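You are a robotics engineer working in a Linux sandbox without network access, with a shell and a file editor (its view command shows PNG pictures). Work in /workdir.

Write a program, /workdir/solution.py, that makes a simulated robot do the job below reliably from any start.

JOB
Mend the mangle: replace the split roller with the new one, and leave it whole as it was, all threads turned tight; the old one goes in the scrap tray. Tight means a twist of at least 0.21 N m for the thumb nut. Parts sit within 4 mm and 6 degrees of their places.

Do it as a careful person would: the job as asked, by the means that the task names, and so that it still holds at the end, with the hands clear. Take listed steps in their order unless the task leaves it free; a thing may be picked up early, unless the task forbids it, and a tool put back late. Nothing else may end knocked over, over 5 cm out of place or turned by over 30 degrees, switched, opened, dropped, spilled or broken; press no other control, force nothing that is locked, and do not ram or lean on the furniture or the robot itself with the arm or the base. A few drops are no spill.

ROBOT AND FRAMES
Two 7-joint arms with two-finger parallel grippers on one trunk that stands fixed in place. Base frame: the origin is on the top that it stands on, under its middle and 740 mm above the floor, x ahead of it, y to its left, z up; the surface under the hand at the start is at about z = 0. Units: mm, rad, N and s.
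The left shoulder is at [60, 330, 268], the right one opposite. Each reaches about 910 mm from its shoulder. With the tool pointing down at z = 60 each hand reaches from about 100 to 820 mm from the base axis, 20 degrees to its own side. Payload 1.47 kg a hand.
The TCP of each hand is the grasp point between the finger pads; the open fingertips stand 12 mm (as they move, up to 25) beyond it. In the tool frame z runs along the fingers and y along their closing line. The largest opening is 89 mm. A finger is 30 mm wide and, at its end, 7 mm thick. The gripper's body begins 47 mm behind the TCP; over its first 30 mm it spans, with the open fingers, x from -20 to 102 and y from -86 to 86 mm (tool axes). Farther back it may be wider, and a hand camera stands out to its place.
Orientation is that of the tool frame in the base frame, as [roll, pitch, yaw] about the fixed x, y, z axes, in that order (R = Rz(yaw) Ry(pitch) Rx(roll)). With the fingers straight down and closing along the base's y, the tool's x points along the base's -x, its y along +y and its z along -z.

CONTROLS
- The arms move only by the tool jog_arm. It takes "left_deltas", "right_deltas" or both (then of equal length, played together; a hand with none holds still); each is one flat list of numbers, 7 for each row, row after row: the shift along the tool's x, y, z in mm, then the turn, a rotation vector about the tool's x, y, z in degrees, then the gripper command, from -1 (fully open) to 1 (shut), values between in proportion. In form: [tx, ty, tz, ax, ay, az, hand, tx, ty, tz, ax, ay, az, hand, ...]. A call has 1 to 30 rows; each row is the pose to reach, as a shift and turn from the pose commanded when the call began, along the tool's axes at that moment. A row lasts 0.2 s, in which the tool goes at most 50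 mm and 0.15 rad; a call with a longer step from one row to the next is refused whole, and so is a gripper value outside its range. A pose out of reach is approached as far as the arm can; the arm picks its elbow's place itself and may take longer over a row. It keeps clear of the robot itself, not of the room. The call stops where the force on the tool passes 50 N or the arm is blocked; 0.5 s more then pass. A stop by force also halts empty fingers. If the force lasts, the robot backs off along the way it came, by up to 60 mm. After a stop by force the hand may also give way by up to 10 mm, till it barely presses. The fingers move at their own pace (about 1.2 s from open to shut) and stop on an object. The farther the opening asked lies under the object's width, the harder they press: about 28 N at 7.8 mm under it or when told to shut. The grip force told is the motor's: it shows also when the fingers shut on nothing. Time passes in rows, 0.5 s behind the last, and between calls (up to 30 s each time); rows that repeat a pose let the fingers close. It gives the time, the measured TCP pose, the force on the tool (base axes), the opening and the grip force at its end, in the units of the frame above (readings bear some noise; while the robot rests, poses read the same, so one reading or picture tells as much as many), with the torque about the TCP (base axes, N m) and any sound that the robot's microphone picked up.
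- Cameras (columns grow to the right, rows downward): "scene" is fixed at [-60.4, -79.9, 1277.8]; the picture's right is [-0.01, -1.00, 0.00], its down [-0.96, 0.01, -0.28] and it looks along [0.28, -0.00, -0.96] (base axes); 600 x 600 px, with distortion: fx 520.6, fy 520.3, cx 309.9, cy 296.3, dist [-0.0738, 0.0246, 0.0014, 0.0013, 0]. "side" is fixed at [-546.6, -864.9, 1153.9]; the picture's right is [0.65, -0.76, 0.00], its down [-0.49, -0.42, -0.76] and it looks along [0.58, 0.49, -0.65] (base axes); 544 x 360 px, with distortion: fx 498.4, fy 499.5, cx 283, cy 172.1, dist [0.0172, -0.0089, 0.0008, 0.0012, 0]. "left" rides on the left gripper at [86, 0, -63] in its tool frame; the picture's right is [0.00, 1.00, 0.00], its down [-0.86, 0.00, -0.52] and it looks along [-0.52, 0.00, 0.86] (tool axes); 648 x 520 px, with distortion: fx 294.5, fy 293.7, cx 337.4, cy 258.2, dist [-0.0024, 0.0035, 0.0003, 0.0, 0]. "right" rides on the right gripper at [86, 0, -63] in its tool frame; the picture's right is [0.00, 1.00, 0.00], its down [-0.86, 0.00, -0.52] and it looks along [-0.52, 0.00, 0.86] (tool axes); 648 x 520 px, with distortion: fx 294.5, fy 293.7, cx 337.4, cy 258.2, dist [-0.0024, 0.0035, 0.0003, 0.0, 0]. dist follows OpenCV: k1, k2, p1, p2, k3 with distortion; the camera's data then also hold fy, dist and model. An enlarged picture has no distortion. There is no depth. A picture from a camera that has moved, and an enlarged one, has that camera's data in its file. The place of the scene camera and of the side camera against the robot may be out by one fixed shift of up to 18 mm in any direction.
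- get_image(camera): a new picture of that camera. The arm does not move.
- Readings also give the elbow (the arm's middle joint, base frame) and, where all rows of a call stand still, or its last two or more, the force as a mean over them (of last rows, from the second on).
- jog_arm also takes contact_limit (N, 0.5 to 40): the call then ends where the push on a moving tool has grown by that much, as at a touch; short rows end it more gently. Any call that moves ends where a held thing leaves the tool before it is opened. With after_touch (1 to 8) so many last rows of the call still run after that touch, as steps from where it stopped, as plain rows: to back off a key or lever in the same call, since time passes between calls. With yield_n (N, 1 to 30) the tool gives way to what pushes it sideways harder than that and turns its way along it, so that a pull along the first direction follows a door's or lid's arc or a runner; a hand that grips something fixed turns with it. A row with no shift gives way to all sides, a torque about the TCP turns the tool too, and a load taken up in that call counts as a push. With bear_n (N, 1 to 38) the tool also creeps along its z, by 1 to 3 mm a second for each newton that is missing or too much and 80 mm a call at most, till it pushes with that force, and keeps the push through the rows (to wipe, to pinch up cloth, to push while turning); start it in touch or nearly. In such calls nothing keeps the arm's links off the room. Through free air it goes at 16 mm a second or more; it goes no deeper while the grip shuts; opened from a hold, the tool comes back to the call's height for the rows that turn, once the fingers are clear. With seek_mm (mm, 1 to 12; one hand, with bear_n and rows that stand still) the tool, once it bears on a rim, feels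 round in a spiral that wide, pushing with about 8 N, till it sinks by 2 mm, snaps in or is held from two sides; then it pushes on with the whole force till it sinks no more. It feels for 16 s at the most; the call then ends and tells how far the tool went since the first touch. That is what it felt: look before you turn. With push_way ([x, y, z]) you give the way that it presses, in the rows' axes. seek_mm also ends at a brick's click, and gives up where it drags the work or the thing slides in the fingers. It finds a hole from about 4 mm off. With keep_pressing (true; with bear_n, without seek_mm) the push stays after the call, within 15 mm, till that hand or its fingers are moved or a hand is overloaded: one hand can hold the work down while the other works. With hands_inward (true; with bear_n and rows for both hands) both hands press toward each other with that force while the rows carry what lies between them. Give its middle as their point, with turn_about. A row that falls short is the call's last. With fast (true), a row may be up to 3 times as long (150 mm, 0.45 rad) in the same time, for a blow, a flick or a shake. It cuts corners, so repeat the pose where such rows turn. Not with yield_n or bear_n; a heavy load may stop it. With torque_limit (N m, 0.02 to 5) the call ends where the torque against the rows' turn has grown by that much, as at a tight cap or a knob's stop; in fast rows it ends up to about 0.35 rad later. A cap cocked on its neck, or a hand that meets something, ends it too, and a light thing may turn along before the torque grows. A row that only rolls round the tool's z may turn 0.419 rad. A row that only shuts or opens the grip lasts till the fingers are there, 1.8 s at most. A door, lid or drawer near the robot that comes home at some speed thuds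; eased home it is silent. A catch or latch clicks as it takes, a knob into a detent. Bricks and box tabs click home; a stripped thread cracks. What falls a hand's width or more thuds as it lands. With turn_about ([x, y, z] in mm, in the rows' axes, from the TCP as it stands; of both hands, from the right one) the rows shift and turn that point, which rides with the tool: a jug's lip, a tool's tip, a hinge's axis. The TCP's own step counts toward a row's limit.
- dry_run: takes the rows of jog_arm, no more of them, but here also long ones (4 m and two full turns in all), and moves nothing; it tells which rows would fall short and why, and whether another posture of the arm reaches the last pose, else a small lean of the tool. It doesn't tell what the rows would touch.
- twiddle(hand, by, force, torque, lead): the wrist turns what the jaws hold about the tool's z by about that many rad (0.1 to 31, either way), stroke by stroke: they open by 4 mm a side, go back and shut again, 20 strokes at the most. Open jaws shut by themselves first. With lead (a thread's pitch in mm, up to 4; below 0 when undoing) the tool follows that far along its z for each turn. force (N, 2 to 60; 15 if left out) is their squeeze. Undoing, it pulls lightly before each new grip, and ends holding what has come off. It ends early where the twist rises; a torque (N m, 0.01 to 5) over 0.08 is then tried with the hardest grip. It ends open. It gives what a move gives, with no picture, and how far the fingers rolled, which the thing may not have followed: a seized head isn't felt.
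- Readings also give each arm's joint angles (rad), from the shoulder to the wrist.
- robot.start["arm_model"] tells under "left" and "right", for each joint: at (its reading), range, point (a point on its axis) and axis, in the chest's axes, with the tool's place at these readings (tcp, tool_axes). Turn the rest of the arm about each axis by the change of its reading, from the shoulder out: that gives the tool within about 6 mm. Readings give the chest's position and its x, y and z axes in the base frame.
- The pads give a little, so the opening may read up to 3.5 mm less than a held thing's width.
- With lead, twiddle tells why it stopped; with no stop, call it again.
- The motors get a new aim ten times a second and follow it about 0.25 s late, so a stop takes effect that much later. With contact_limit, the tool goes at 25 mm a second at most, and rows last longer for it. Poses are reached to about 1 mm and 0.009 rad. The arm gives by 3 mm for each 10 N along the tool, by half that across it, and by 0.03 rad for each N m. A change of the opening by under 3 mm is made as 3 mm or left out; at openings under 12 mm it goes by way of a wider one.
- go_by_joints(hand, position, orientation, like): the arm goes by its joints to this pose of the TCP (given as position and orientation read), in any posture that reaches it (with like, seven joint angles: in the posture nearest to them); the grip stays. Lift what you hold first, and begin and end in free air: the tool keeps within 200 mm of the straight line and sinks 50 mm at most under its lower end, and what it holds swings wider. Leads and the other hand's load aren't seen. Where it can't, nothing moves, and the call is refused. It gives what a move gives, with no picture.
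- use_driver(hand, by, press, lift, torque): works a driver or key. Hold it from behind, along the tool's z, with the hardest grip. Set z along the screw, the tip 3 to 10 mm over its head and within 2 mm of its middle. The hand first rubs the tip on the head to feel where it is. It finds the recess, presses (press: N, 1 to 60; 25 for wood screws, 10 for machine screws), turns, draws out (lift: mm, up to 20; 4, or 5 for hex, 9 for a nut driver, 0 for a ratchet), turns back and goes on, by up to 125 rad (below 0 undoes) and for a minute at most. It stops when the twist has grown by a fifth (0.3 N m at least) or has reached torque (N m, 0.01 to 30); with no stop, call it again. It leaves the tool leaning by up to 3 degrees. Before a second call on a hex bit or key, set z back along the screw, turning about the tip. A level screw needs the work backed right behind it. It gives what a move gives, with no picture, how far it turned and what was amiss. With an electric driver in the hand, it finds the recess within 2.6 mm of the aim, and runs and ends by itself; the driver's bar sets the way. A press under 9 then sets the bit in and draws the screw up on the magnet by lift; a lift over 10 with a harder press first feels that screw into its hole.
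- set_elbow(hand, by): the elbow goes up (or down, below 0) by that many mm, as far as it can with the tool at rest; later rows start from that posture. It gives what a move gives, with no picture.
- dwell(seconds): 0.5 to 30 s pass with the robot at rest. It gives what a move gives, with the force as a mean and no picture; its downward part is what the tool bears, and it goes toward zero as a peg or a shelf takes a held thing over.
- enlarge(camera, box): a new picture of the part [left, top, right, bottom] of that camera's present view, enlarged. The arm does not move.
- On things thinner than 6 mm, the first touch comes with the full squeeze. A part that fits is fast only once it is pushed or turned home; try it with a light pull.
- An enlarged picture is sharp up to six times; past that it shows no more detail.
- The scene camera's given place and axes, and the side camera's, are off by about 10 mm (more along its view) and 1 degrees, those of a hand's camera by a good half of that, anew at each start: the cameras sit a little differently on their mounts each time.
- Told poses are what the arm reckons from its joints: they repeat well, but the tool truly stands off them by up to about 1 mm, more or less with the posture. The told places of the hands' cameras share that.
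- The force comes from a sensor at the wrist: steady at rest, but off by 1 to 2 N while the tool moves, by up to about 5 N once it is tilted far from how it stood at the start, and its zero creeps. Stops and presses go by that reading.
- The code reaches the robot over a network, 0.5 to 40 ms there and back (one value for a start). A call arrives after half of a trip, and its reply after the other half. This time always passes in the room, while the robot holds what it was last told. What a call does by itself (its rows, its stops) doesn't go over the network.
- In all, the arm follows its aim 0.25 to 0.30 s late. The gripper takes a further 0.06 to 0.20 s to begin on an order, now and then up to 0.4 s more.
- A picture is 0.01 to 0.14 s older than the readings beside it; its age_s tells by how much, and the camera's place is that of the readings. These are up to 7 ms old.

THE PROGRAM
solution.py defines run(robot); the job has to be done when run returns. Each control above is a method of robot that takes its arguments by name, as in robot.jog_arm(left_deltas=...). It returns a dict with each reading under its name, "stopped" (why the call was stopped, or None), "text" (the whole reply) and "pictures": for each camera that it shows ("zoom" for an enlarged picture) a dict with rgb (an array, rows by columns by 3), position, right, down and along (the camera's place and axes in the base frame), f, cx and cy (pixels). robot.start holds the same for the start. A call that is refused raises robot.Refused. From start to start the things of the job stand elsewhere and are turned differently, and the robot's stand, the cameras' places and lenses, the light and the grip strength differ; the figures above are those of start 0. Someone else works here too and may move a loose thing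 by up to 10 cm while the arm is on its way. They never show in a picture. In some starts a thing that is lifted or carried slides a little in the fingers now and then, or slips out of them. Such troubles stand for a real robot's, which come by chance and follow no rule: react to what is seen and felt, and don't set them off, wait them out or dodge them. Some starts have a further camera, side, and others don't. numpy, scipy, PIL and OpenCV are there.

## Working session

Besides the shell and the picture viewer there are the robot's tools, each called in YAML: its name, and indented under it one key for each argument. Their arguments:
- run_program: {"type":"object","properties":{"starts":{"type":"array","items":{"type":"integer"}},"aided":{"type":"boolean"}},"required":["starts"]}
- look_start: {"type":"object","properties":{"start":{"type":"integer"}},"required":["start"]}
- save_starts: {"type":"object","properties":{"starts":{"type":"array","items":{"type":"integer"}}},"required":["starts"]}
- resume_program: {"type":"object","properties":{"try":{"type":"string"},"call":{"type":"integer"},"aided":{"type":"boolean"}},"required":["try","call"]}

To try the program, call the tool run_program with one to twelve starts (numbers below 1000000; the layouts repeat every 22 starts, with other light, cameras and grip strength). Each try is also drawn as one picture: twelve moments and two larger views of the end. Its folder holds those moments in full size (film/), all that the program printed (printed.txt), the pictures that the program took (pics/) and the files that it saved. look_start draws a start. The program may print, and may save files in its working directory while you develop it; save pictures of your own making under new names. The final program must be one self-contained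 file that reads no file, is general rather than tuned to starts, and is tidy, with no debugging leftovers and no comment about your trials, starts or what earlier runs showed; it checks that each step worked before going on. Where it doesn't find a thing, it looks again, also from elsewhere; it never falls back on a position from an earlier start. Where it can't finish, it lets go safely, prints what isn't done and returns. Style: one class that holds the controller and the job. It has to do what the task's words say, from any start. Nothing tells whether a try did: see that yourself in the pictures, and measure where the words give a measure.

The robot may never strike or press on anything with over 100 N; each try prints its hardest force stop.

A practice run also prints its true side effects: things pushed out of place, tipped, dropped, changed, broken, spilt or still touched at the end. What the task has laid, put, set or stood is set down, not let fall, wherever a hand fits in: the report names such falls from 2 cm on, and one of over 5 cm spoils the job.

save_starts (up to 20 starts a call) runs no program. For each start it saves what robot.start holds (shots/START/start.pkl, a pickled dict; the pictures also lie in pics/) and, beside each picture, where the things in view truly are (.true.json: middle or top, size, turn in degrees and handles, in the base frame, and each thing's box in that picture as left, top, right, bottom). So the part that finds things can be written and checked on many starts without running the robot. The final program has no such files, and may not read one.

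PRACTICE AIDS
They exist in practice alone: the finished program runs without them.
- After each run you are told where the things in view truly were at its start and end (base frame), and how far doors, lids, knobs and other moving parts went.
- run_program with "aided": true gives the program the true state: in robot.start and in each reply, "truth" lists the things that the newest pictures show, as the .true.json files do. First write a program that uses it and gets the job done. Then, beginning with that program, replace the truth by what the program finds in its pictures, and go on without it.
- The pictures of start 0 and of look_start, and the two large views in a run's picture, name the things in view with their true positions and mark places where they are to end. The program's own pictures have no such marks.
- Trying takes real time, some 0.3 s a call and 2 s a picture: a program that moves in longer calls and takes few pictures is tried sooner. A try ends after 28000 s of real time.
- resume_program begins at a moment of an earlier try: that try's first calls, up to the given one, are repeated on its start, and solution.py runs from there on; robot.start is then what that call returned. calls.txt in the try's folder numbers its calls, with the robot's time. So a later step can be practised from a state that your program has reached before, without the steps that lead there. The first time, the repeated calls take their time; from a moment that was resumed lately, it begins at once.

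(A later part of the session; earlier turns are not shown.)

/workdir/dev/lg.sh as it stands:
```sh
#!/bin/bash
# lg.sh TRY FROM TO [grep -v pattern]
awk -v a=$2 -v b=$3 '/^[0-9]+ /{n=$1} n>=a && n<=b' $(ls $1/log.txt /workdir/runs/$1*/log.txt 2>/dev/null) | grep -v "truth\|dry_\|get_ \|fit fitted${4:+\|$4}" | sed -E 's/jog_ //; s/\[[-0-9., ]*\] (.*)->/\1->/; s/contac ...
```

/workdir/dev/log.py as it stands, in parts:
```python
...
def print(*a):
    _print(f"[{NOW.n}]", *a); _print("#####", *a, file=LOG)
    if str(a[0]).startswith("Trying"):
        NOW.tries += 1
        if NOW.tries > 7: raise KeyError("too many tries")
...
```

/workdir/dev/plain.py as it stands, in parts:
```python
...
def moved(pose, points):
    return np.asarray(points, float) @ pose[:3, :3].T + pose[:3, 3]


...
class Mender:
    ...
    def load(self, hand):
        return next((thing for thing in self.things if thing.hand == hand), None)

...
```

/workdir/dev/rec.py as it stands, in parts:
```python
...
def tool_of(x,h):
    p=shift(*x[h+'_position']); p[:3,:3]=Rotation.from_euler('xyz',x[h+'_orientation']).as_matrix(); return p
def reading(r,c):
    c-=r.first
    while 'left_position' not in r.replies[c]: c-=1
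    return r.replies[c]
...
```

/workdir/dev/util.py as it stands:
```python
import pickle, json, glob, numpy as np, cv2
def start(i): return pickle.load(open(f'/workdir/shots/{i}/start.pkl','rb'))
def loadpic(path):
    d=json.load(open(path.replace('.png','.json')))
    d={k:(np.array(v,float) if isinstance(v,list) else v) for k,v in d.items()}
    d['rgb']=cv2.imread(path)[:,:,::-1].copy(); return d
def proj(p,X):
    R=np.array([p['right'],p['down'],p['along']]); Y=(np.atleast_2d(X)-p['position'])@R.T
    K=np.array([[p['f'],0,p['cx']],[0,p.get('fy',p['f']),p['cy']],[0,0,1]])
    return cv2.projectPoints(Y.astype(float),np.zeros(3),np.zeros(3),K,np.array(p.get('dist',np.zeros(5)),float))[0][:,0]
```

```bash
cd /workdir; W=200 dev/lg.sh 020_start113 100 122; echo; W=200 dev/lg.sh 020_start123 40 56
```

```text
101 t226 L approach>go 12r -> [190.7,2.3,289.2] (0.0 0.0 81.7) F[-0.2,-0.1,-0.2] T[0.03,-0.04,-0.02] w27.3 
 fit measure_mangle FRAME [102] (190.1 4.0 0.5 | -0.1 -0.1 81.5) moved [ 0.26 -0.42 0.31] [-0.08 -0.14 -0.1 ] share 0.88 n 891
 mangle (189.7 3.8 0.2 | -0.0 -0.0 81.6) seen True mount [4.47 4.44 5.84] [-0.47 0.07 -0.09]
104 t227 L take>move 2r -> [189.9,2.2,246.4] (0.1 -0.1 81.7) F[-0.2,-0.1,-0.3] T[0.01,-0.03,-0.02] w27.3 
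105 t229 L take>move 8r {'cl': 5} -> [189.4,3.2,208.9] (0.1 -0.1 81.8) F[0.0,-0.1,-0.4] T[0.01,0.01,-0.01] w27.3 
106 t230 L take>grip 1r -> [189.3,3.3,208.8] (0.1 -0.1 81.8) F[-0.07,-0.02,-0.29] T[0.03,0.03,-0.01] w14.8 
107 t232 L rise>move 6r {'cl': 9.35} -> [189.6,3.9,238.0] (0.1 -0.1 81.8) F[-0.1,-0.3,-2.0] T[0.04,-0.02,-0.02] w14.8 
108 t233 L rise>move 2r -> [190.4,3.9,285.6] (0.0 0.0 81.8) F[-0.1,0.0,-0.6] T[0.0,-0.02,0.0] w0.0 STOP 2 (left hand): the held thing left the tool; the commanded pose is now the measured one
##### Trying again: the leaf spring has slipped out of the fingers.
109 t234 L back_off>grip 1r -> [190.4,3.9,285.6] (0.0 0.0 81.8) F[-0.19,0.01,-0.57] T[0.01,-0.02,0.0] w26.9 
111 t236 L bring>back_off 3r -> [190.6,3.9,361.3] (0.0 0.1 81.8) F[-0.1,-0.2,-0.2] T[0.02,-0.02,-0.01] w26.9 
113 t237 L look_at>go 3r -> [189.9,52.9,339.7] (0.0 0.0 89.8) F[0.0,-0.1,-0.3] T[0.03,-0.01,-0.01] w26.9 
 fit measure_mangle FRAME [114] (189.3 4.2 -0.1 | -0.0 -0.0 81.5) moved [ 0.37 0.41 -0.25] [-0.01 0.01 -0.12] share 0.82 n 963
 mangle (189.6 3.9 0.2 | -0.0 -0.0 81.6) seen True mount [4.43 4.48 5.86] [-0.47 0.08 -0.1 ]
 fit sits SPRING [114] (189.1 4.9 178.3 | -0.1 0.0 81.4) moved [1. 0.56 0.09] [-0.09 0.06 -0.15] share 0.66 n 253
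 fit sits SPRING [114] (189.3 1.1 172.3 | -3.5 0.8 81.4) moved [-2.71 -0.14 -5.82] [-3.51 0.83 -0.15] share 0.79 n 230
116 t239 L approach>go 4r -> [189.2,3.5,289.1] (0.0 0.2 81.5) F[0.0,0.0,-0.4] T[0.0,0.0,-0.03] w26.9 
 fit measure_mangle FRAME [117] (189.5 4.2 0.1 | 0.0 -0.1 81.5) moved [ 0.28 0.18 -0.01] [ 0.03 -0.11 -0.09] share 0.85 n 652
 mangle (189.6 3.9 0.2 | -0.0 -0.0 81.6) seen True mount [4.43 4.47 5.85] [-0.48 0.08 -0.1 ]
119 t240 L take>move 2r -> [189.2,3.6,246.0] (0.0 0.2 81.6) F[0.3,0.2,-0.6] T[-0.02,0.06,-0.01] w26.9 
120 t242 L take>move 8r {'cl': 5} -> [189.3,3.9,209.3] (0.0 0.2 81.6) F[-0.2,-0.1,-0.4] T[0.02,-0.03,-0.02] w26.9 
121 t243 L take>grip 1r -> [189.2,4.1,209.1] (0.1 0.0 81.6) F[-0.17,-0.06,-0.36] T[0.0,-0.05,-0.01] w0.0 
##### Trying again: the fingers missed the leaf spring.
122 t245 L back_off>grip 1r -> [189.2,4.2,209.1] (0.1 0.0 81.6) F[-0.23,-0.05,-0.38] T[0.0,-0.03,-0.02] w26.9 

40 t73 L unscrew>stroke 30r -> [241.5,135.2,247.6] (0.3 -0.1 115.7) F[-4.3,0.1,2.5] T[-0.11,-0.01,-0.03] w28.8 
41 t81 L unscrew>stroke 30r -> [241.5,135.4,248.4] (0.3 0.1 115.7) F[-4.9,0.4,2.2] T[-0.03,-0.22,-0.03] w28.8 
42 t89 L unscrew>stroke 30r -> [241.4,135.4,249.5] (0.2 -0.1 115.7) F[-6.1,0.8,3.4] T[-0.02,-0.2,-0.03] w29.2 
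43 t98 L unscrew>stroke 30r -> [241.7,135.2,250.5] (0.2 -0.1 115.7) F[-4.3,-0.6,1.2] T[-0.08,0.06,-0.01] w29.2 
44 t106 L unscrew>stroke 30r -> [241.3,135.5,251.2] (0.2 0.0 115.6) F[-5.5,-1.0,2.7] T[0.11,-0.04,-0.02] w29.2 
45 t113 L unscrew>stroke 24r -> [241.5,135.8,252.3] (0.2 -0.2 115.7) F[-2.8,-0.1,0.4] T[0.01,0.03,0.0] w29.6 
46 t115 L take>unscrew 5r {'cl': 5} -> [241.5,135.3,255.4] (0.1 -0.1 115.5) F[-0.4,-0.3,-0.7] T[0.03,-0.06,0.0] w29.6 
47 t116 L rise>move 3r {'cl': 8.6} -> [242.0,135.9,267.7] (0.1 -0.1 115.5) F[-0.2,-0.2,-0.8] T[0.02,-0.03,0.0] w29.6 
48 t116 L rise>move 1r -> [241.8,136.0,281.8] (0.1 -0.2 115.5) F[-0.2,-0.2,-1.0] T[0.02,-0.03,0.0] w29.6 
50 t118 L carry>go 14r -> [366.4,78.9,329.9] (0.1 0.0 83.5) F[0.1,0.4,-0.2] T[-0.05,0.0,0.0] w0.0 STOP 5 (left hand): the held thing left the tool; the commanded pose is now the measured one
##### Trying again: the first thumb nut has slipped out of the fingers.
51 t120 L back_off>grip 1r -> [366.7,78.9,330.4] (0.0 -0.2 83.4) F[-0.18,-0.23,0.14] T[0.01,-0.04,0.0] w42.0 
53 t121 L bring>back_off 3r -> [366.9,79.1,405.2] (-0.1 -0.2 83.4) F[0.0,-0.3,-0.3] T[0.03,0.0,-0.01] w42.0 
55 t123 L look_at>go 6r -> [443.4,214.1,339.6] (0.2 -0.1 59.8) F[-0.1,-0.2,0.0] T[0.02,-0.02,-0.01] w42.0 
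 find first thumb nut False 260 [56] was (366.4 78.9 0.0 | 0.0 0.0 83.5) shares [0.5,0.48,0.44]
```

View /workdir/runs/020_start113/film.png

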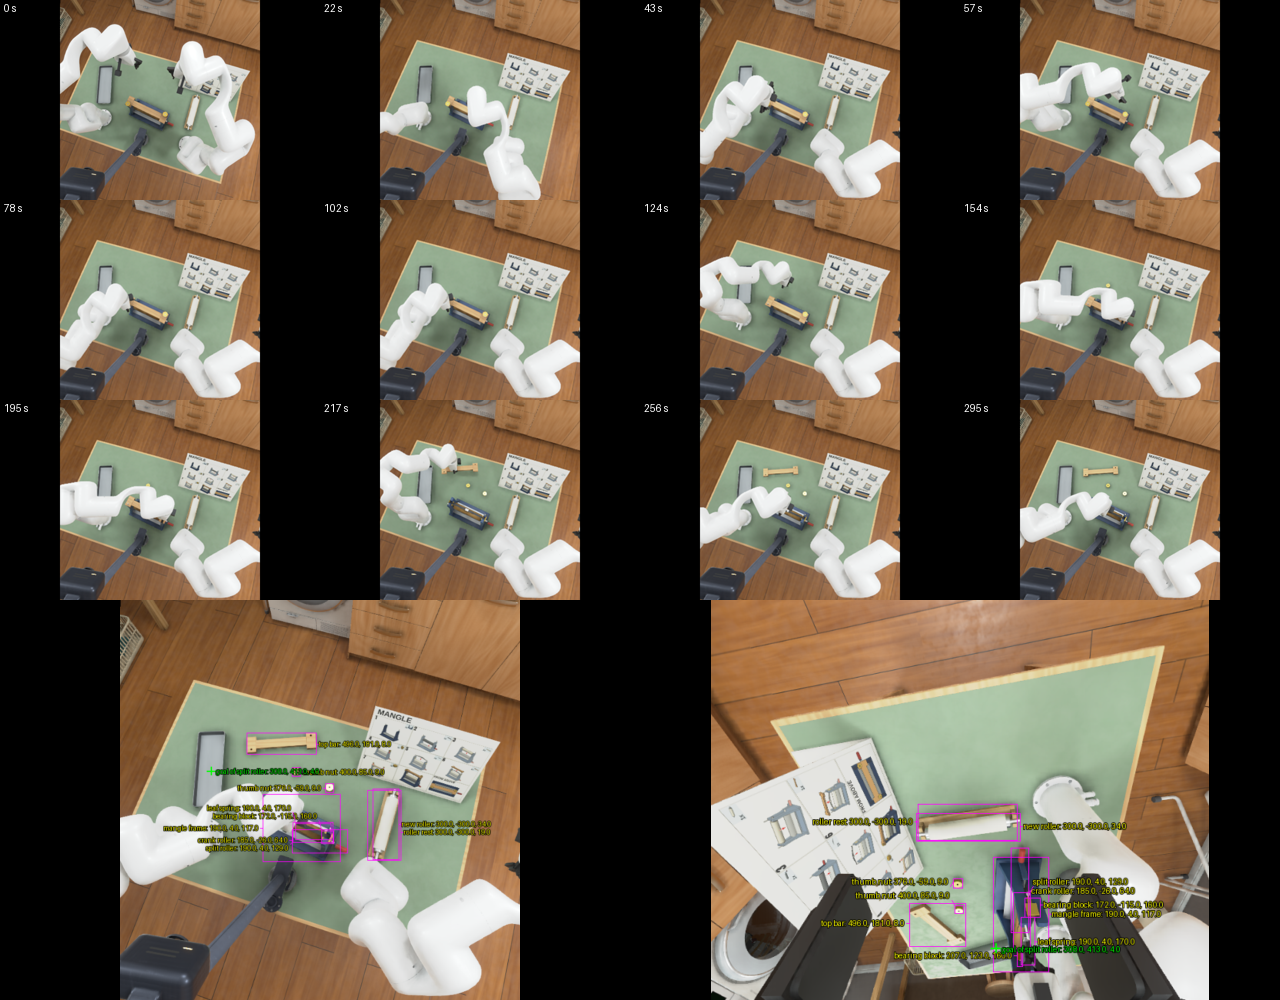

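```bash
cd /workdir; python3 dev/rec.py 020_start113 1.4 2 114:SPRING 117:none; cp pics/m.png pics/m1.png; W=220 dev/lg.sh 020_start123 55 216 "look_at\|step_aside\|change_post" | head -70
```

```text
 find first thumb nut False 260 [56] was (366.4 78.9 0.0 | 0.0 0.0 83.5) shares [0.5,0.48,0.44]
 find first thumb nut False 260 [56,59] was (366.4 78.9 0.0 | 0.0 0.0 83.5) shares [0.56,0.5,0.49]
 find first thumb nut False 260 [56,59,62] was (366.4 78.9 0.0 | 0.0 0.0 83.5) shares [0.61,0.58,0.56]
 find first thumb nut True None [59,62,69] (464.0 -231.9 17.0 | 180.0 -0.0 -0.7) was (366.4 78.9 0.0 | 0.0 0.0 83.5) shares [0.76,0.67,0.59]
 find first thumb nut True 260 [72] (483.4 -233.5 14.9 | 90.0 -0.0 -90.1) was (464.0 -231.9 17.0 | 180.0 -0.0 -0.7) shares [0.69,0.67,0.61]
 find first thumb nut False 260 [75] was (483.4 -233.5 14.9 | 90.0 -0.0 -90.1) shares [0.73,0.61,0.59]
 find first thumb nut True 260 [75,80] (484.2 -234.4 14.9 | 90.0 0.0 -92.0) was (483.4 -233.5 14.9 | 90.0 -0.0 -90.1) shares [0.62,0.61,0.6]
 find first thumb nut False 260 [83] was (484.2 -234.4 14.9 | 90.0 0.0 -92.0) shares [0.84,0.72,0.65]
 find first thumb nut False 260 [83,86] was (484.2 -234.4 14.9 | 90.0 0.0 -92.0) shares [0.59,0.58,0.57]
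 find first thumb nut False 260 [83,86,89] was (484.2 -234.4 14.9 | 90.0 0.0 -92.0) shares [0.77,0.69,0.63]
 find first thumb nut False None [86,89,93] was (484.2 -234.4 14.9 | 90.0 0.0 -92.0) shares [0.67,0.63,0.58]
 find first thumb nut False None [89,93,97] was (484.2 -234.4 14.9 | 90.0 0.0 -92.0) shares [0.79,0.68,0.63]
 find first thumb nut False None [93,97,100] was (484.2 -234.4 14.9 | 90.0 0.0 -92.0) shares [0.79,0.68,0.63]
 find first thumb nut False None [97,100,104] was (484.2 -234.4 14.9 | 90.0 0.0 -92.0) shares [0.68,0.62,0.61]
 find first thumb nut False None [100,104,111] was (484.2 -234.4 14.9 | 90.0 0.0 -92.0) shares [0.68,0.66,0.62]
 find first thumb nut False None [104,111,114] was (484.2 -234.4 14.9 | 90.0 0.0 -92.0) shares [0.7,0.66,0.55]
 find first thumb nut False None [111,114,119] was (484.2 -234.4 14.9 | 90.0 0.0 -92.0) shares [0.7,0.66,0.55]
##### Trying again: the first thumb nut isn't to be seen.
 find first thumb nut False 260 [123] was (484.2 -234.4 14.9 | 90.0 0.0 -92.0) shares [0.77,0.76,0.65]
 find first thumb nut True 260 [123,128] (484.3 -235.3 14.9 | 90.0 0.0 -91.8) was (484.2 -234.4 14.9 | 90.0 0.0 -92.0) shares [0.64,0.6,0.59]
 find first thumb nut False 260 [131] was (484.3 -235.3 14.9 | 90.0 0.0 -91.8) shares [0.85,0.68,0.66]
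 find first thumb nut False 260 [131,134] was (484.3 -235.3 14.9 | 90.0 0.0 -91.8) shares [0.61,0.6,0.59]
 find first thumb nut False 260 [131,134,137] was (484.3 -235.3 14.9 | 90.0 0.0 -91.8) shares [0.83,0.77,0.69]
 find first thumb nut False None [134,137,141] was (484.3 -235.3 14.9 | 90.0 0.0 -91.8) shares [0.71,0.54,0.53]
 find first thumb nut False None [137,141,145] was (484.3 -235.3 14.9 | 90.0 0.0 -91.8) shares [0.71,0.68,0.59]
 find first thumb nut False None [141,145,152] was (484.3 -235.3 14.9 | 90.0 0.0 -91.8) shares [0.68,0.59,0.57]
 find first thumb nut False None [145,152,156] was (484.3 -235.3 14.9 | 90.0 0.0 -91.8) shares [0.68,0.58,0.57]
 find first thumb nut False None [152,156,162] was (484.3 -235.3 14.9 | 90.0 0.0 -91.8) shares [0.68,0.58,0.57]
 find first thumb nut False None [156,162,166] was (484.3 -235.3 14.9 | 90.0 0.0 -91.8) shares [0.68,0.6,0.58]
 find first thumb nut False None [162,166,171] was (484.3 -235.3 14.9 | 90.0 0.0 -91.8) shares [0.68,0.6,0.58]
##### Trying again: the first thumb nut isn't to be seen.
 find first thumb nut False 260 [177] was (484.3 -235.3 14.9 | 90.0 0.0 -91.8) shares [0.86,0.63,0.59]
 find first thumb nut True 260 [177,183] (485.1 -242.7 14.9 | 90.0 0.0 -85.6) was (484.3 -235.3 14.9 | 90.0 0.0 -91.8) shares [0.73,0.62,0.57]
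 find first thumb nut False 260 [186] was (485.1 -242.7 14.9 | 90.0 0.0 -85.6) shares [0.74,0.73,0.61]
 find first thumb nut False 260 [186,190] was (485.1 -242.7 14.9 | 90.0 0.0 -85.6) shares [0.62,0.58,0.57]
 find first thumb nut False 260 [186,190,197] was (485.1 -242.7 14.9 | 90.0 0.0 -85.6) shares [0.62,0.58,0.57]
 find first thumb nut True None [190,197,200] (481.8 -233.1 14.9 | 90.0 0.0 -88.9) was (485.1 -242.7 14.9 | 90.0 0.0 -85.6) shares [0.65,0.51,0.48]
 find first thumb nut False 260 [203] was (481.8 -233.1 14.9 | 90.0 0.0 -88.9) shares [0.67,0.63,0.55]
 find first thumb nut False 260 [203,207] was (481.8 -233.1 14.9 | 90.0 0.0 -88.9) shares [0.9,0.72,0.62]
 find first thumb nut True 260 [203,207,210] (463.0 -238.2 14.9 | 90.0 0.0 -173.3) was (481.8 -233.1 14.9 | 90.0 0.0 -88.9) shares [0.76,0.68,0.66]
 find first thumb nut True 260 [213] (467.0 -237.7 14.9 | 90.0 0.0 -176.6) was (463.0 -238.2 14.9 | 90.0 0.0 -173.3) shares [0.75,0.65,0.64]
##### Trying again: no hand gets to the first thumb nut.
 find first thumb nut True 260 [216] (467.2 -237.9 14.9 | 90.0 0.0 -179.2) was (467.0 -237.7 14.9 | 90.0 0.0 -176.6) shares [0.72,0.68,0.67]
```

View /workdir/pics/m1.png

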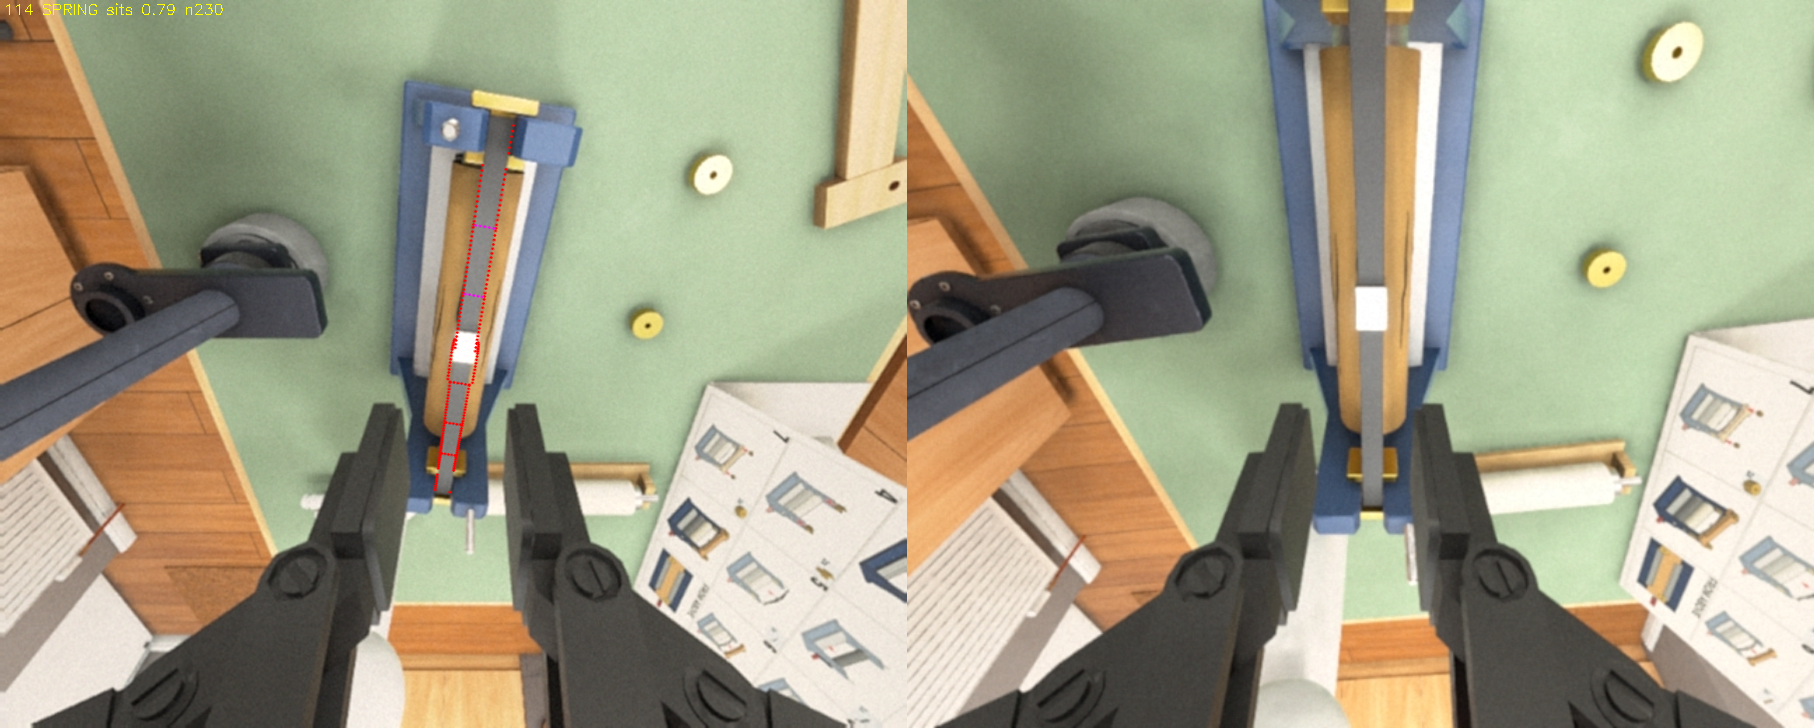

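View /workdir/runs/020_start123/film.png

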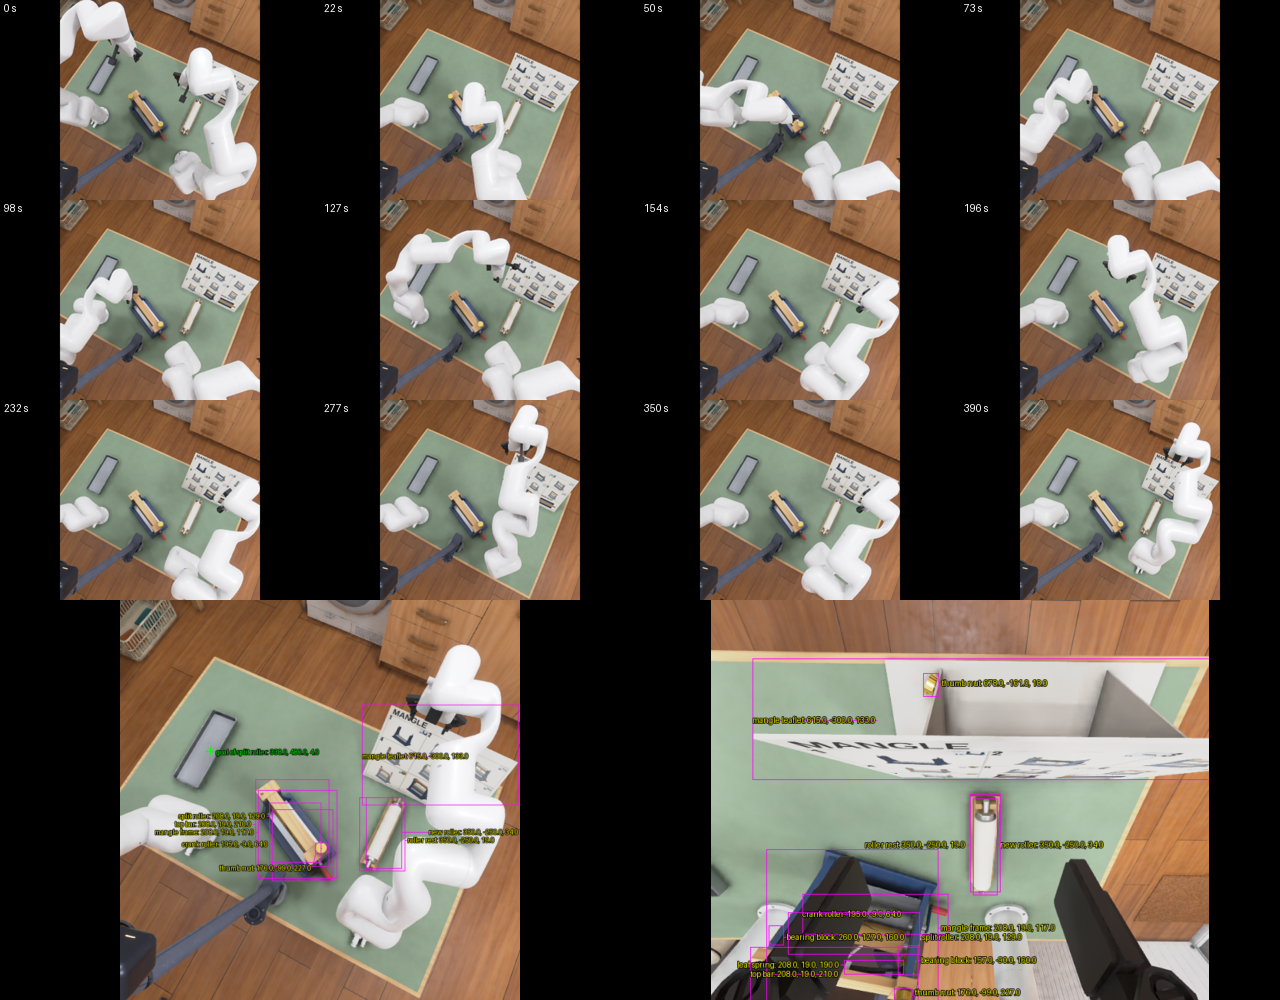

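```bash
cd /workdir; for f in runs/0{14,15,16,17,18,20}*/log.txt; do grep -B3 "held thing left" $f | grep -v "^ fit\|^ mangle\|^--" | sed "s|^|$(echo $f | cut -d/ -f2 | sed 's/_start/:/') |" | cut -c1-175 ; grep -A1 "held thing left" $f | grep '####'; done 2>/dev/null | sed 's/(\(left\|right\) hand): the held.*//; s/T\[[^]]*\]//'
```

```text
017:2 ##### Trying again: the left arm was stopped: stopped in row 10 (left hand): the force on the tool passed its limit at 76 N (the readings are from after the stop); the c
017:2 146 t0 L dry_ back_off>in_reach 3 rows ok
017:2 147 t318 L jog_ bring>back_off 3r [7.2, 0.0, -74.7, 0.0, 0.0, 0.0]  -> [356.2, 459.3, 204.7] (1.4 -3.2 -175.3) F[-1.4, -17.2, -6.7]  w58.5 
017:2 148 t320 L jog_ go>go_round 6r [13.2, -5.8, -234.9, 0.0, 0.0, 0.0]  -> [356.6, 461.7, 333.6] (0.0 -3.1 -177.0) F[-0.1, -0.4, -0.5]  w6.5 STOP 4 (left 
##### Trying again: the split roller has slipped out of the fingers.
017:6 106 t263 L jog_ take>grip 1r [0.0, 0.0, 0.0, 0.0, 0.0, 0.0]  -> [508.6, -35.9, 189.2] (0.2 0.0 109.5) F[0.54, 0.27, 0.58]  w29.1 
017:6 107 t266 L jog_ rise>move 15r [-0.2, -0.1, -73.8, 0.0, 0.0, 0.0] {'contact_limit': 9.3} -> [508.5, -35.4, 262.7] (0.3 0.0 109.5) F[0.2, 0.3, -1.1]  w
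017:6 108 t267 L jog_ rise>move 2r [-0.1, -0.1, -47.3, 0.0, 0.0, 0.0]  -> [508.8, -35.7, 309.9] (0.3 0.0 109.5) F[0.0, 0.0, -0.8]  w29.1 
017:6 109 t270 L jog_ carry>go 12r [319.3, 176.8, 193.1, -0.2, 0.1, -0.2]  -> [567.4, 324.2, 115.1] (0.3 0.0 109.5) F[0.1, 0.0, 0.2]  w0.0 STOP 12 (left hand
017:6       find new roller True 150 [179] (711.8 -35.1 21.9 | -0.0 0.2 109.4) was (712.1 -35.7 22.1 | -0.0 0.6 109.4) shares [0.97, 0.62, 0.07]
017:6 180 t393 L jog_ take>grip 1r [0.0, 0.0, 0.0, 0.0, 0.0, 0.0]  -> [710.3, -34.9, 36.7] (7.8 -12.7 -72.3) F[-0.54, -1.23, 0.88]  w43.7 
017:6 181 t395 L jog_ rise>move 3r [13.0, -8.2, -58.0, 0.0, 0.0, 0.0]  -> [710.6, -34.2, 96.6] (7.8 -12.6 -72.3) F[0.1, -0.1, -4.8]  w43.7 
017:6 182 t397 L jog_ carry>go 14r [61.6, 312.2, -230.4, -25.2, 5.6, 86.3]  -> [569.7, -114.2, 220.7] (4.7 -12.1 -111.7) F[0.3, -0.1, 0.6]  w0.0 STOP 6 (left
017:6       find leaf spring True 150 [358] (376.5 251.4 -0.0 | 0.0 -0.0 19.8) was (377.0 251.6 -0.0 | -0.0 -0.0 19.7) shares [0.87, 0.4]
017:6 359 t712 L jog_ take>grip 1r [0.0, 0.0, 0.0, 0.0, 0.0, 0.0]  -> [377.0, 251.7, 31.4] (-0.0 0.0 19.6) F[0.39, -0.28, 0.58]  w14.9 
017:6 360 t713 L jog_ rise>move 3r [-0.0, 0.0, -60.0, 0.0, 0.0, 0.0]  -> [377.1, 251.0, 91.3] (-0.0 0.1 19.6) F[0.6, -0.5, -1.2]  w14.9 
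017:6 361 t715 L jog_ carry>go 10r [-57.3, 239.4, -193.7, -0.0, 0.0, 0.0]  -> [412.7, 121.0, 249.2] (0.1 0.0 19.6) F[0.6, -0.5, 0.1]  w0.0 STOP 6 (left hand
##### Trying again: the first bearing block has slipped out of the fingers.
##### Trying again: the new roller has slipped out of the fingers.
##### Trying again: the leaf spring has slipped out of the fingers.
018:104 97 t225 R jog_ rise>move 8r [0.0, 0.0, -37.4, 0.0, 0.0, 0.0] {'contact_limit': 9.6} -> [513.2, -105.1, 266.6] (-0.0 -0.1 14.5) F[0.0, -0.1, -1.7]  w
018:104 98 t226 R jog_ rise>move 1r [0.0, 0.0, -14.4, 0.0, 0.0, 0.0]  -> [512.4, -105.2, 280.0] (-0.0 -0.1 14.5) F[-0.1, 0.0, -1.5]  w36.0 
018:104 99 t0 R dry_ way_to>in_reach 11 rows ok
018:104 100 t229 R jog_ carry>go 10r [42.1, 179.1, 193.5, 0.0, -0.0, -0.1]  -> [599.5, -268.3, 87.4] (-0.0 0.0 14.5) F[-0.3, 0.2, -0.3]  w0.0 STOP 10 (righ
##### Trying again: the top bar has slipped out of the fingers.
018:108 198 t375 L jog_ rise>move 4r [-0.0, -0.1, -60.0, 0.0, 0.0, 0.0]  -> [567.3, 226.9, 116.4] (0.2 0.1 81.4) F[0.2, 0.0, -1.4]  w29.2 
018:108 199 t0 L dry_ way_to>in_reach 20 rows ok
018:108 200 t0 L dry_ way_to>in_reach 8 rows ok
018:108 201 t377 L jog_ go>change_posture 8r [-0.2, -0.7, -323.9, 0.0, 0.0, 0.0]  -> [567.9, 227.8, 297.5] (0.1 0.0 81.4) F[-0.1, 0.2, 0.1]  w0.0 STOP 5 (l
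018:108       truth [(' frame', 185.0, 13.0, 117.0, -98.0), ('roller', 184.0, 12.0, 129.0, -98.0), (' block', 377.0, 11.0, 26.0, 82.0), (' block', 515.0, 237.0, 15.0, 167.0), 
018:108       fit has_stayed BLOCK [214] (541.4 232.9 14.7 | -15.5 89.9 155.7) moved [-0.14  0.27  0.16] [ 0.04 -0.05 -0.01] share 0.77 n 147
018:108 215 t396 L jog_ take>grip 1r [0.0, 0.0, 0.0, 0.0, 0.0, 0.0]  -> [492.7, 239.8, 29.6] (0.2 -44.8 -8.8) F[0.75, -0.62, 2.79]  w30.0 
018:108 216 t397 L jog_ rise>move 3r [42.4, -0.1, -42.5, 0.0, 0.0, 0.0]  -> [492.5, 241.0, 88.8] (0.2 -45.0 -8.8) F[0.8, -0.7, 0.5]  w0.0 STOP 3 (left hand)
018:108 385 t661 L jog_ take>grip 1r [0.0, 0.0, 0.0, 0.0, 0.0, 0.0]  -> [399.5, 108.0, 28.5] (0.1 -0.1 52.5) F[0.0, -0.27, 0.9]  w28.9 
018:108 386 t662 L jog_ rise>move 3r [0.0, -0.0, -60.0, 0.0, 0.0, 0.0]  -> [400.1, 108.0, 88.1] (-0.0 -0.1 52.5) F[0.0, -0.3, -0.2]  w28.9 
018:108 387 t0 L dry_ way_to>in_reach 10 rows ok
018:108 388 t665 L jog_ carry>go 9r [-112.6, -189.9, -193.9, -0.0, -0.1, -30.0]  -> [188.4, 130.5, 282.2] (-0.0 0.0 81.2) F[0.0, -0.3, 0.3]  w0.0 STOP 8 (left
##### Trying again: the second bearing block has slipped out of the fingers.
##### Trying again: the second bearing block has slipped out of the fingers.
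##### Trying again: the first thumb nut has slipped out of the fingers.
018:111 57 t70 L jog_ draw_out>move 1r [-0.2, 0.0, 1.0, 0.0, 0.0, 0.0]  -> [201.9, 362.0, 247.1] (-0.1 0.0 -155.7) F[-0.5, 1.4, 1.4]  w29.3 
018:111 ##### Trying again: the first thumb nut sticks in the mangle.
018:111 58 t0 L dry_ back_off>in_reach 3 rows ok
018:111 59 t72 L jog_ bring>back_off 3r [0.0, 0.1, -75.0, 0.0, 0.0, 0.0]  -> [201.4, 362.0, 315.1] (-0.0 0.2 -155.6) F[0.4, 0.7, -0.5]  w0.0 STOP 3 (left h
##### Trying again: the first thumb nut has slipped out of the fingers.
020:113 105 t229 L jog_ take>move 8r [0.5, -0.2, 37.4, -0.0, -0.0, 0.0] {'contact_limit': 5} -> [189.4, 3.2, 208.9] (0.1 -0.1 81.8) F[0.0, -0.1, -0.4]  w27
020:113 106 t230 L jog_ take>grip 1r [0.0, 0.0, 0.0, 0.0, 0.0, 0.0]  -> [189.3, 3.3, 208.8] (0.1 -0.1 81.8) F[-0.07, -0.02, -0.29]  w14.8 
020:113 107 t232 L jog_ rise>move 6r [0.0, -0.0, -29.2, 0.0, 0.0, 0.0] {'contact_limit': 9.35} -> [189.6, 3.9, 238.0] (0.1 -0.1 81.8) F[-0.1, -0.3, -2.0] 
020:113 108 t233 L jog_ rise>move 2r [0.1, -0.0, -47.0, 0.0, 0.0, 0.0]  -> [190.4, 3.9, 285.6] (0.0 0.0 81.8) F[-0.1, 0.0, -0.6]  w0.0 STOP 2 (left hand): th
##### Trying again: the leaf spring has slipped out of the fingers.
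020:116 304 t504 L jog_ take>grip 1r [0.0, 0.0, 0.0, 0.0, 0.0, 0.0]  -> [432.5, 221.6, 27.0] (-0.2 -0.1 -10.4) F[-1.05, -0.16, 0.44]  w36.1 
020:116 305 t505 L jog_ rise>move 3r [0.0, 0.1, -60.0, 0.0, 0.0, 0.0]  -> [431.7, 221.5, 86.8] (-0.1 -0.1 -10.4) F[-1.1, -0.5, -1.3]  w36.1 
020:116 306 t0 L dry_ way_to>in_reach 10 rows ok
020:116 307 t507 L jog_ carry>go 9r [38.8, 201.5, -193.7, 0.1, -0.0, -30.1]  -> [446.2, 135.8, 209.4] (-0.1 0.1 2.8) F[-0.7, -0.4, 0.0]  w0.0 STOP 4 (left h
##### Trying again: the top bar has slipped out of the fingers.
020:119       truth [(' frame', 177.0, -35.0, 117.0, -81.0), ('roller', 177.0, -34.0, 129.0, -80.0), (' block', 157.0, 84.0, 160.0, 100.0), (' block', 196.0, -153.0, 160.0, -8
020:119       fit has_stayed NUT [316] (400.0 -106.7 0.9 | 0.2 0.0 159.7) moved [-0.08 -0.95  0.87] [0.19 0.02 0.  ] share 0.98 n 84
020:119 317 t539 R jog_ take>grip 1r [0.0, 0.0, 0.0, 0.0, 0.0, 0.0]  -> [399.5, -107.5, 27.3] (-0.0 0.0 69.7) F[0.03, 0.4, 0.31]  w29.1 
020:119 318 t540 R jog_ rise>move 3r [0.0, 0.0, -60.0, 0.0, 0.0, 0.0]  -> [399.3, -107.5, 87.9] (-0.0 0.0 69.7) F[0.2, 0.3, 0.0]  w0.0 STOP 3 (right hand): 
##### Trying again: the second thumb nut has slipped out of the fingers.
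020:121       fit measure_load BLOCK [168] (329.5 -156.7 59.6 | 0.2 -0.1 -115.0) moved [-0.16  0.77 -0.23] [-0.04  0.06  0.03] share 0.79 n 121
020:121       fit measure_load BLOCK [168] (329.7 -156.8 59.0 | -0.4 -0.1 -115.0) moved [-0.1   0.96 -0.79] [-0.73  0.06  0.02] share 0.82 n 121
020:121       fit measure_load BLOCK [168] (329.7 -156.8 59.0 | -0.4 -0.1 -115.0) moved [-0.1   0.97 -0.79] [-0.72  0.06  0.02] share 0.82 n 121
020:121 169 t318 L jog_ set_down>move 3r [1.3, -0.1, 47.6, 0.0, 0.0, 0.0]  -> [327.3, -156.2, 70.6] (0.2 0.3 154.9) F[0.2, -1.4, 2.8]  w6.8 STOP 3 (left han
020:121 197 t0 R dry_ way_to>in_reach 21 rows ok
020:121 198 t0 R dry_ way_to>in_reach 8 rows ok
020:121 199 t362 R jog_ go>change_posture 8r [282.2, -0.0, -197.8, 0.0, 0.0, 0.0]  -> [353.8, -99.5, 439.8] (0.0 -55.0 -115.8) F[-0.2, -0.1, -1.5]  w30.0 
020:121 200 t365 R go_b go>change_posture  -> [342.4, -383.5, 436.5] (0.7 26.8 -84.4) F[-0.1, 0.0, 0.1]  w0.0 stopped 
020:121 271 t466 R jog_ take>grip 1r [0.0, 0.0, 0.0, 0.0, 0.0, 0.0]  -> [329.4, -373.1, 56.5] (-0.1 0.1 -173.3) F[-0.22, -0.29, 0.22]  w29.2 
020:121 272 t468 R jog_ rise>move 4r [-0.0, 0.0, -60.0, 0.0, 0.0, 0.0]  -> [328.7, -373.5, 116.1] (-0.1 0.1 -173.3) F[-0.1, -0.3, -1.4]  w29.2 
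020:121 273 t0 R dry_ way_to>in_reach 24 rows ok
020:121 274 t473 R jog_ carry>go 30r [17.1, 272.4, -283.6, -0.2, 0.1, -229.8]  -> [308.3, -147.0, 400.2] (-0.1 0.0 17.7) F[0.1, 0.2, 0.0]  w0.0 STOP 26 (ri
##### Trying again: the second bearing block has slipped out of the fingers.
##### Trying again: the second bearing block has slipped out of the fingers.
##### Trying again: the second bearing block has slipped out of the fingers.
020:123 47 t116 L jog_ rise>move 3r [0.0, -0.0, -11.6, 0.0, 0.0, 0.0] {'contact_limit': 8.6} -> [242.0, 135.9, 267.7] (0.1 -0.1 115.5) F[-0.2, -0.2, -0.8]  
020:123 48 t116 L jog_ rise>move 1r [0.0, -0.0, -14.3, 0.0, 0.0, 0.0]  -> [241.8, 136.0, 281.8] (0.1 -0.2 115.5) F[-0.2, -0.2, -1.0]  w29.6 
020:123 49 t0 L dry_ way_to>in_reach 15 rows ok
020:123 50 t118 L jog_ carry>go 14r [-157.6, 154.0, 193.1, -0.2, -0.0, 50.9]  -> [366.4, 78.9, 329.9] (0.1 0.0 83.5) F[0.1, 0.4, -0.2]  w0.0 STOP 5 (left han
##### Trying again: the first thumb nut has slipped out of the fingers.
```

```bash
cd /workdir; cat dev/log.py | head -100; cat > dev/t17.py <<'E'
import sys,warnings,glob; warnings.simplefilter('ignore'); sys.path.insert(0,'/workdir/dev')
from t5 import *
for d in sorted(glob.glob('/workdir/runs/020*')):
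    r=load(d.split('/')[-1]); out=[]
    for i,x in enumerate(r.replies):
        if x.get('name') in('jog_arm','go_by_joints'):
            kw=x['kw']; h=kw.get('hand') or ('left' if 'left_deltas' in kw else 'right'); p=reading(r,i-1)
            if p[h+'_finger_force']>10 and p[h+'_width']>10:
                if x['name']=='go_by_joints': out.append('J'); continue
                rows=np.array(kw[h+'_deltas']).reshape(-1,7); T=tool_of(p,h); pts=moved(T,rows[:,:3])
                if np.linalg.norm(pts[-1,:2]-T[:2,3])>100 or pts[:,2].max()>330: out.append('%d@%d'%(len(rows),pts[:,2].max()))
    print(d[-3:],' '.join(out))
E
python3 dev/t17.py
```

```text
import pickle, sys, time, traceback, warnings
warnings.simplefilter("ignore")
np.set_printoptions(precision=2, suppress=True, linewidth=250)
LOG = open("log.txt", "w", buffering=1)
FITS, REPLIES, STATES, NOW = [], [], {}, Record(n=0, pic=0, cpu=time.process_time(), total=0.0, mender=None, tries=0)
KINDS = dict(FRAME=FRAME, NUT=NUT, BAR=BAR, SPRING=SPRING, BLOCK=BLOCK, ROLLER=ROLLER, TRAY=TRAY, REST=REST, LEAFLET=LEAFLET)
CAM = shift(86.25, 0, -63.2) @ turn(z=math.pi / 2) @ turn(x=-31.12 * DEG)
_print = print
def print(*a):
    _print(f"[{NOW.n}]", *a); _print("#####", *a, file=LOG)
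    if str(a[0]).startswith("Trying"):
        NOW.tries += 1
        if NOW.tries > 7: raise KeyError("too many tries")
def note(*a): _print("     ", *a, file=LOG)
def callers(n=3):
    return ">".join([f.name for f in traceback.extract_stack()[:-2] if f.name not in ("jog", "drive", "<module>", "run", "mend", "call", "<genexpr>", "wrapped_", "found_")][-n:])
def brief(pose):
    e = Rotation.from_matrix(pose[:3, :3]).as_euler("xyz", degrees=True)
    return "(%.1f %.1f %.1f | %.1f %.1f %.1f)" % (*pose[:3, 3], *e)
def state_of(m):
    d = {k: v for k, v in m.__dict__.items() if k in ("openings", "mounts", "doubt", "shunned", "waiting", "arms", "aims")}
    d["bare"] = np.packbits(m.bare)
    d["things"] = [{k: v for k, v in t.__dict__.items() if k not in ("kind", "form")} for t in m.things]
    return pickle.dumps(d)
class Logged:
    def __init__(self, robot):
        self.r, self.start, self.Refused = robot, robot.start, robot.Refused
        REPLIES.append({k: v for k, v in robot.start.items() if k != "pictures"})
        for p in robot.start.get("pictures", {}).values(): p["call"] = NOW.n
    def __getattr__(self, name):
        def call(**kw):
            cpu = time.process_time() - NOW.cpu; NOW.total += cpu
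            hand = kw.get("hand") or kw.get("camera") or ("left" if "left_deltas" in kw else "right")
            if NOW.mender is not None and (name == "get_image" or "contact_limit" in kw or True): STATES[NOW.n] = state_of(NOW.mender)
            NOW.n += 1
            if NOW.mender is not None and NOW.mender.reply.get("t", 0) - self.start.get("t", 0) > 1300: raise KeyError("too long")
            try: r = getattr(self.r, name)(**kw)
            except self.Refused as e:
                note("REFUSED", name, e); raise
            REPLIES.append({**{k: v for k, v in r.items() if k not in ("pictures",)}, "name": name, "kw": kw})
            for p in r.get("pictures", {}).values(): p["call"] = NOW.n
            rows = np.array(kw.get(hand + "_deltas", [])).reshape(-1, 7)
            extra = {k: v for k, v in kw.items() if "limit" in k or k in ("bear_n", "seek_mm", "yield_n")}
            if name == "dry_run": s = f"{len(rows)} rows " + ("SHORT " + r["text"][:300].replace("\n", "|") if "fall short" in r["text"] else "ok")
            elif name == "get_image":
                s = ""
            else:
                o = np.degrees(r[hand + "_orientation"])
                s = (f"{len(rows)}r {rows[-1, :6].round(1).tolist()} " if len(rows) else "") + f"{extra or ''} -> {r[hand + '_position']} ({o[0] % 360 - 180:.1f} {o[1]:.1f} {o[2]:.1f}) F{r.get(hand + '_mean force', r[hand + '_force'])} T{r[hand + '_ft_torque']} w{r[hand + '_width']} {str(r['stopped'] or '').replace('stopped in row ', 'STOP ')[:(7 if 'as much as was asked' in str(r['stopped']) else 400)]}"
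                odd = [l for l in r.get("text", "").split("\n") if ("out of reach" in l or not l.startswith(("t:", "left", "right", "chest", "stops so", "head pan"))) and l.strip() and not r["stopped"] and name != "get_image"]
                if odd: s += " TEXT " + "|".join(odd)[:400]
            _print(f"{NOW.n} t{r.get('t', 0):.0f}" + (f" cpu{cpu:.1f}" if cpu > 0.5 else ""), hand[0].upper(), name[:4], callers(2), s, file=LOG)
            if name == "get_image" and "truth" in r: note("truth", [(t["name"][-6:], *t.get("centre", t.get("top")), t["yaw"]) for t in r["truth"] if t["name"][-5:] not in ("scrap",) and "crank" not in t["name"]])
            NOW.cpu = time.process_time()
            return r
        return call
_view_of, _fit_pose = view_of, fit_pose
def view_of(picture):
    view = _view_of(picture); view.call = picture.get("call"); view.picture = {k: v for k, v in picture.items() if k != "rgb"}
    return view
def fit_pose(views, form, pose, spread, pivot=None, others=(), sweep=True):
    fit = _fit_pose(views, form, pose, spread, pivot, others, sweep)
    name = next((k for k, kind in KINDS.items() if kind.form.solids[0].radius == form.solids[0].radius), "?")
    six = six_of(inverse(pose) @ fit.pose)
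    if callers(1) != "fitted": note("fit", callers(1), name, [v.call for v in views], brief(fit.pose), "moved", six[:3], six[3:] / DEG, "share %.2f n %d" % (fit.share, fit.count))
    edges = [visible_edges(v, form, fit.pose, others) for v in views]
    FITS.append(dict(n=NOW.n, name=name, who=callers(1), guess=pose, pose=fit.pose, share=fit.share, count=fit.count, spread=spread, pivot=pivot,
                     views=[(v.call, v.hand, v.pose, e.pixels.astype(np.float32), e.outline) for v, e in zip(views, edges)]))
    return fit
_mm = Mender.measure_mangle
def wrapped_(self, view):
    seen = _mm(self, view)
    six = six_of(inverse(CAM) @ self.mounts[view.hand])
    note("mangle", brief(self.frame.pose), "seen", seen, "mount", six[:3], six[3:] / DEG)
    return seen
Mender.measure_mangle = wrapped_
_find = Mender.find
def found_(self, thing, views, radius=None):
    first, before = len(FITS), thing.pose
    ok = _find(self, thing, views, radius)
    note("find", thing.name, ok, radius, [v.call for v in views][-3:], brief(thing.pose) if ok else "", "was", None if before is None else brief(before), "shares", sorted({round(float(f["share"]), 2) for f in FITS[first:]})[::-1][:3])
    return ok
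Mender.find = found_
def restore(m, blob):
    d = pickle.loads(blob)
    m.bare = np.unpackbits(d.pop("bare"))[:m.bare.size].reshape(m.bare.shape) > 0
    for t, s in zip(m.things, d.pop("things")): t.__dict__.update(s)
    m.__dict__.update(d)
def body(m): m.mend()
def run(robot):
    try:
        NOW.mender = Mender(Logged(robot))
        body(NOW.mender)
    except Exception:
        print(traceback.format_exc())
    finally:
        print("cpu %.0f t %s" % (NOW.total, NOW.mender.reply.get("t")))
        pickle.dump(dict(fits=FITS, replies=REPLIES, states=STATES), open("record.pkl", "wb"))
112 11@281 4@440 J 10@439 14@334 12@285 9@310 3@439 J 10@439 5@439 J 9@440 15@288 18@309 10@310 11@285 3@285 10@281 9@282 9@282
113 15@335 9@282 15@335
114 11@282 11@282 15@334 17@334 9@310 10@335 12@287 13@288 9@310 9@309 12@285 10@281 9@282 11@282
115 11@282 9@280 14@335 30@400 7@231 30@400 11@335 12@288 11@167 17@335 3@287 10@310 30@309 30@284 3@284 10@281 9@281 9@282
116 9@281 9@281 14@335 17@335 10@334 9@310 14@287 9@104 9@288 9@309 10@335 12@286 6@334 9@280 9@281 9@281 9@282
117 11@281 5@440 J 10@439 15@335 30@399 14@376 9@310 30@335 30@400 8@440 J 6@440 30@400 14@392 9@311 30@399 16@400 3@285 10@281 9@281 11@282
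118 11@282 4@439 J 10@439 17@334 19@334 14@310 3@439 J 10@440 11@288 30@400 7@338 19@335 14@310 15@285 13@280 9@281 11@282
119 11@281 11@282 15@335 18@286 9@309 11@334 4@439 J 9@439 30@400 7@338 9@310 9@310 30@399 13@399 3@284 10@281 9@281 11@281
120 11@281 30@399 13@335 16@334 14@309 10@309 14@335 16@287 10@310 14@311 13@285 4@280 8@440 J 6@439 11@282
121 11@281 9@282 17@334 13@334 30@400 17@399 10@335 8@440 J 4@440 J 7@440 12@287 13@108 30@400 8@439 J 10@439 21@334 9@440 J 5@440 11@285 11@280 3@281 9@282 9@282
122 9@281 9@281 11@335 15@334 15@334 15@309 15@334 18@291 15@310 14@309 10@286 6@334 7@280 8@281 8@440 J 6@439
123 14@334
```

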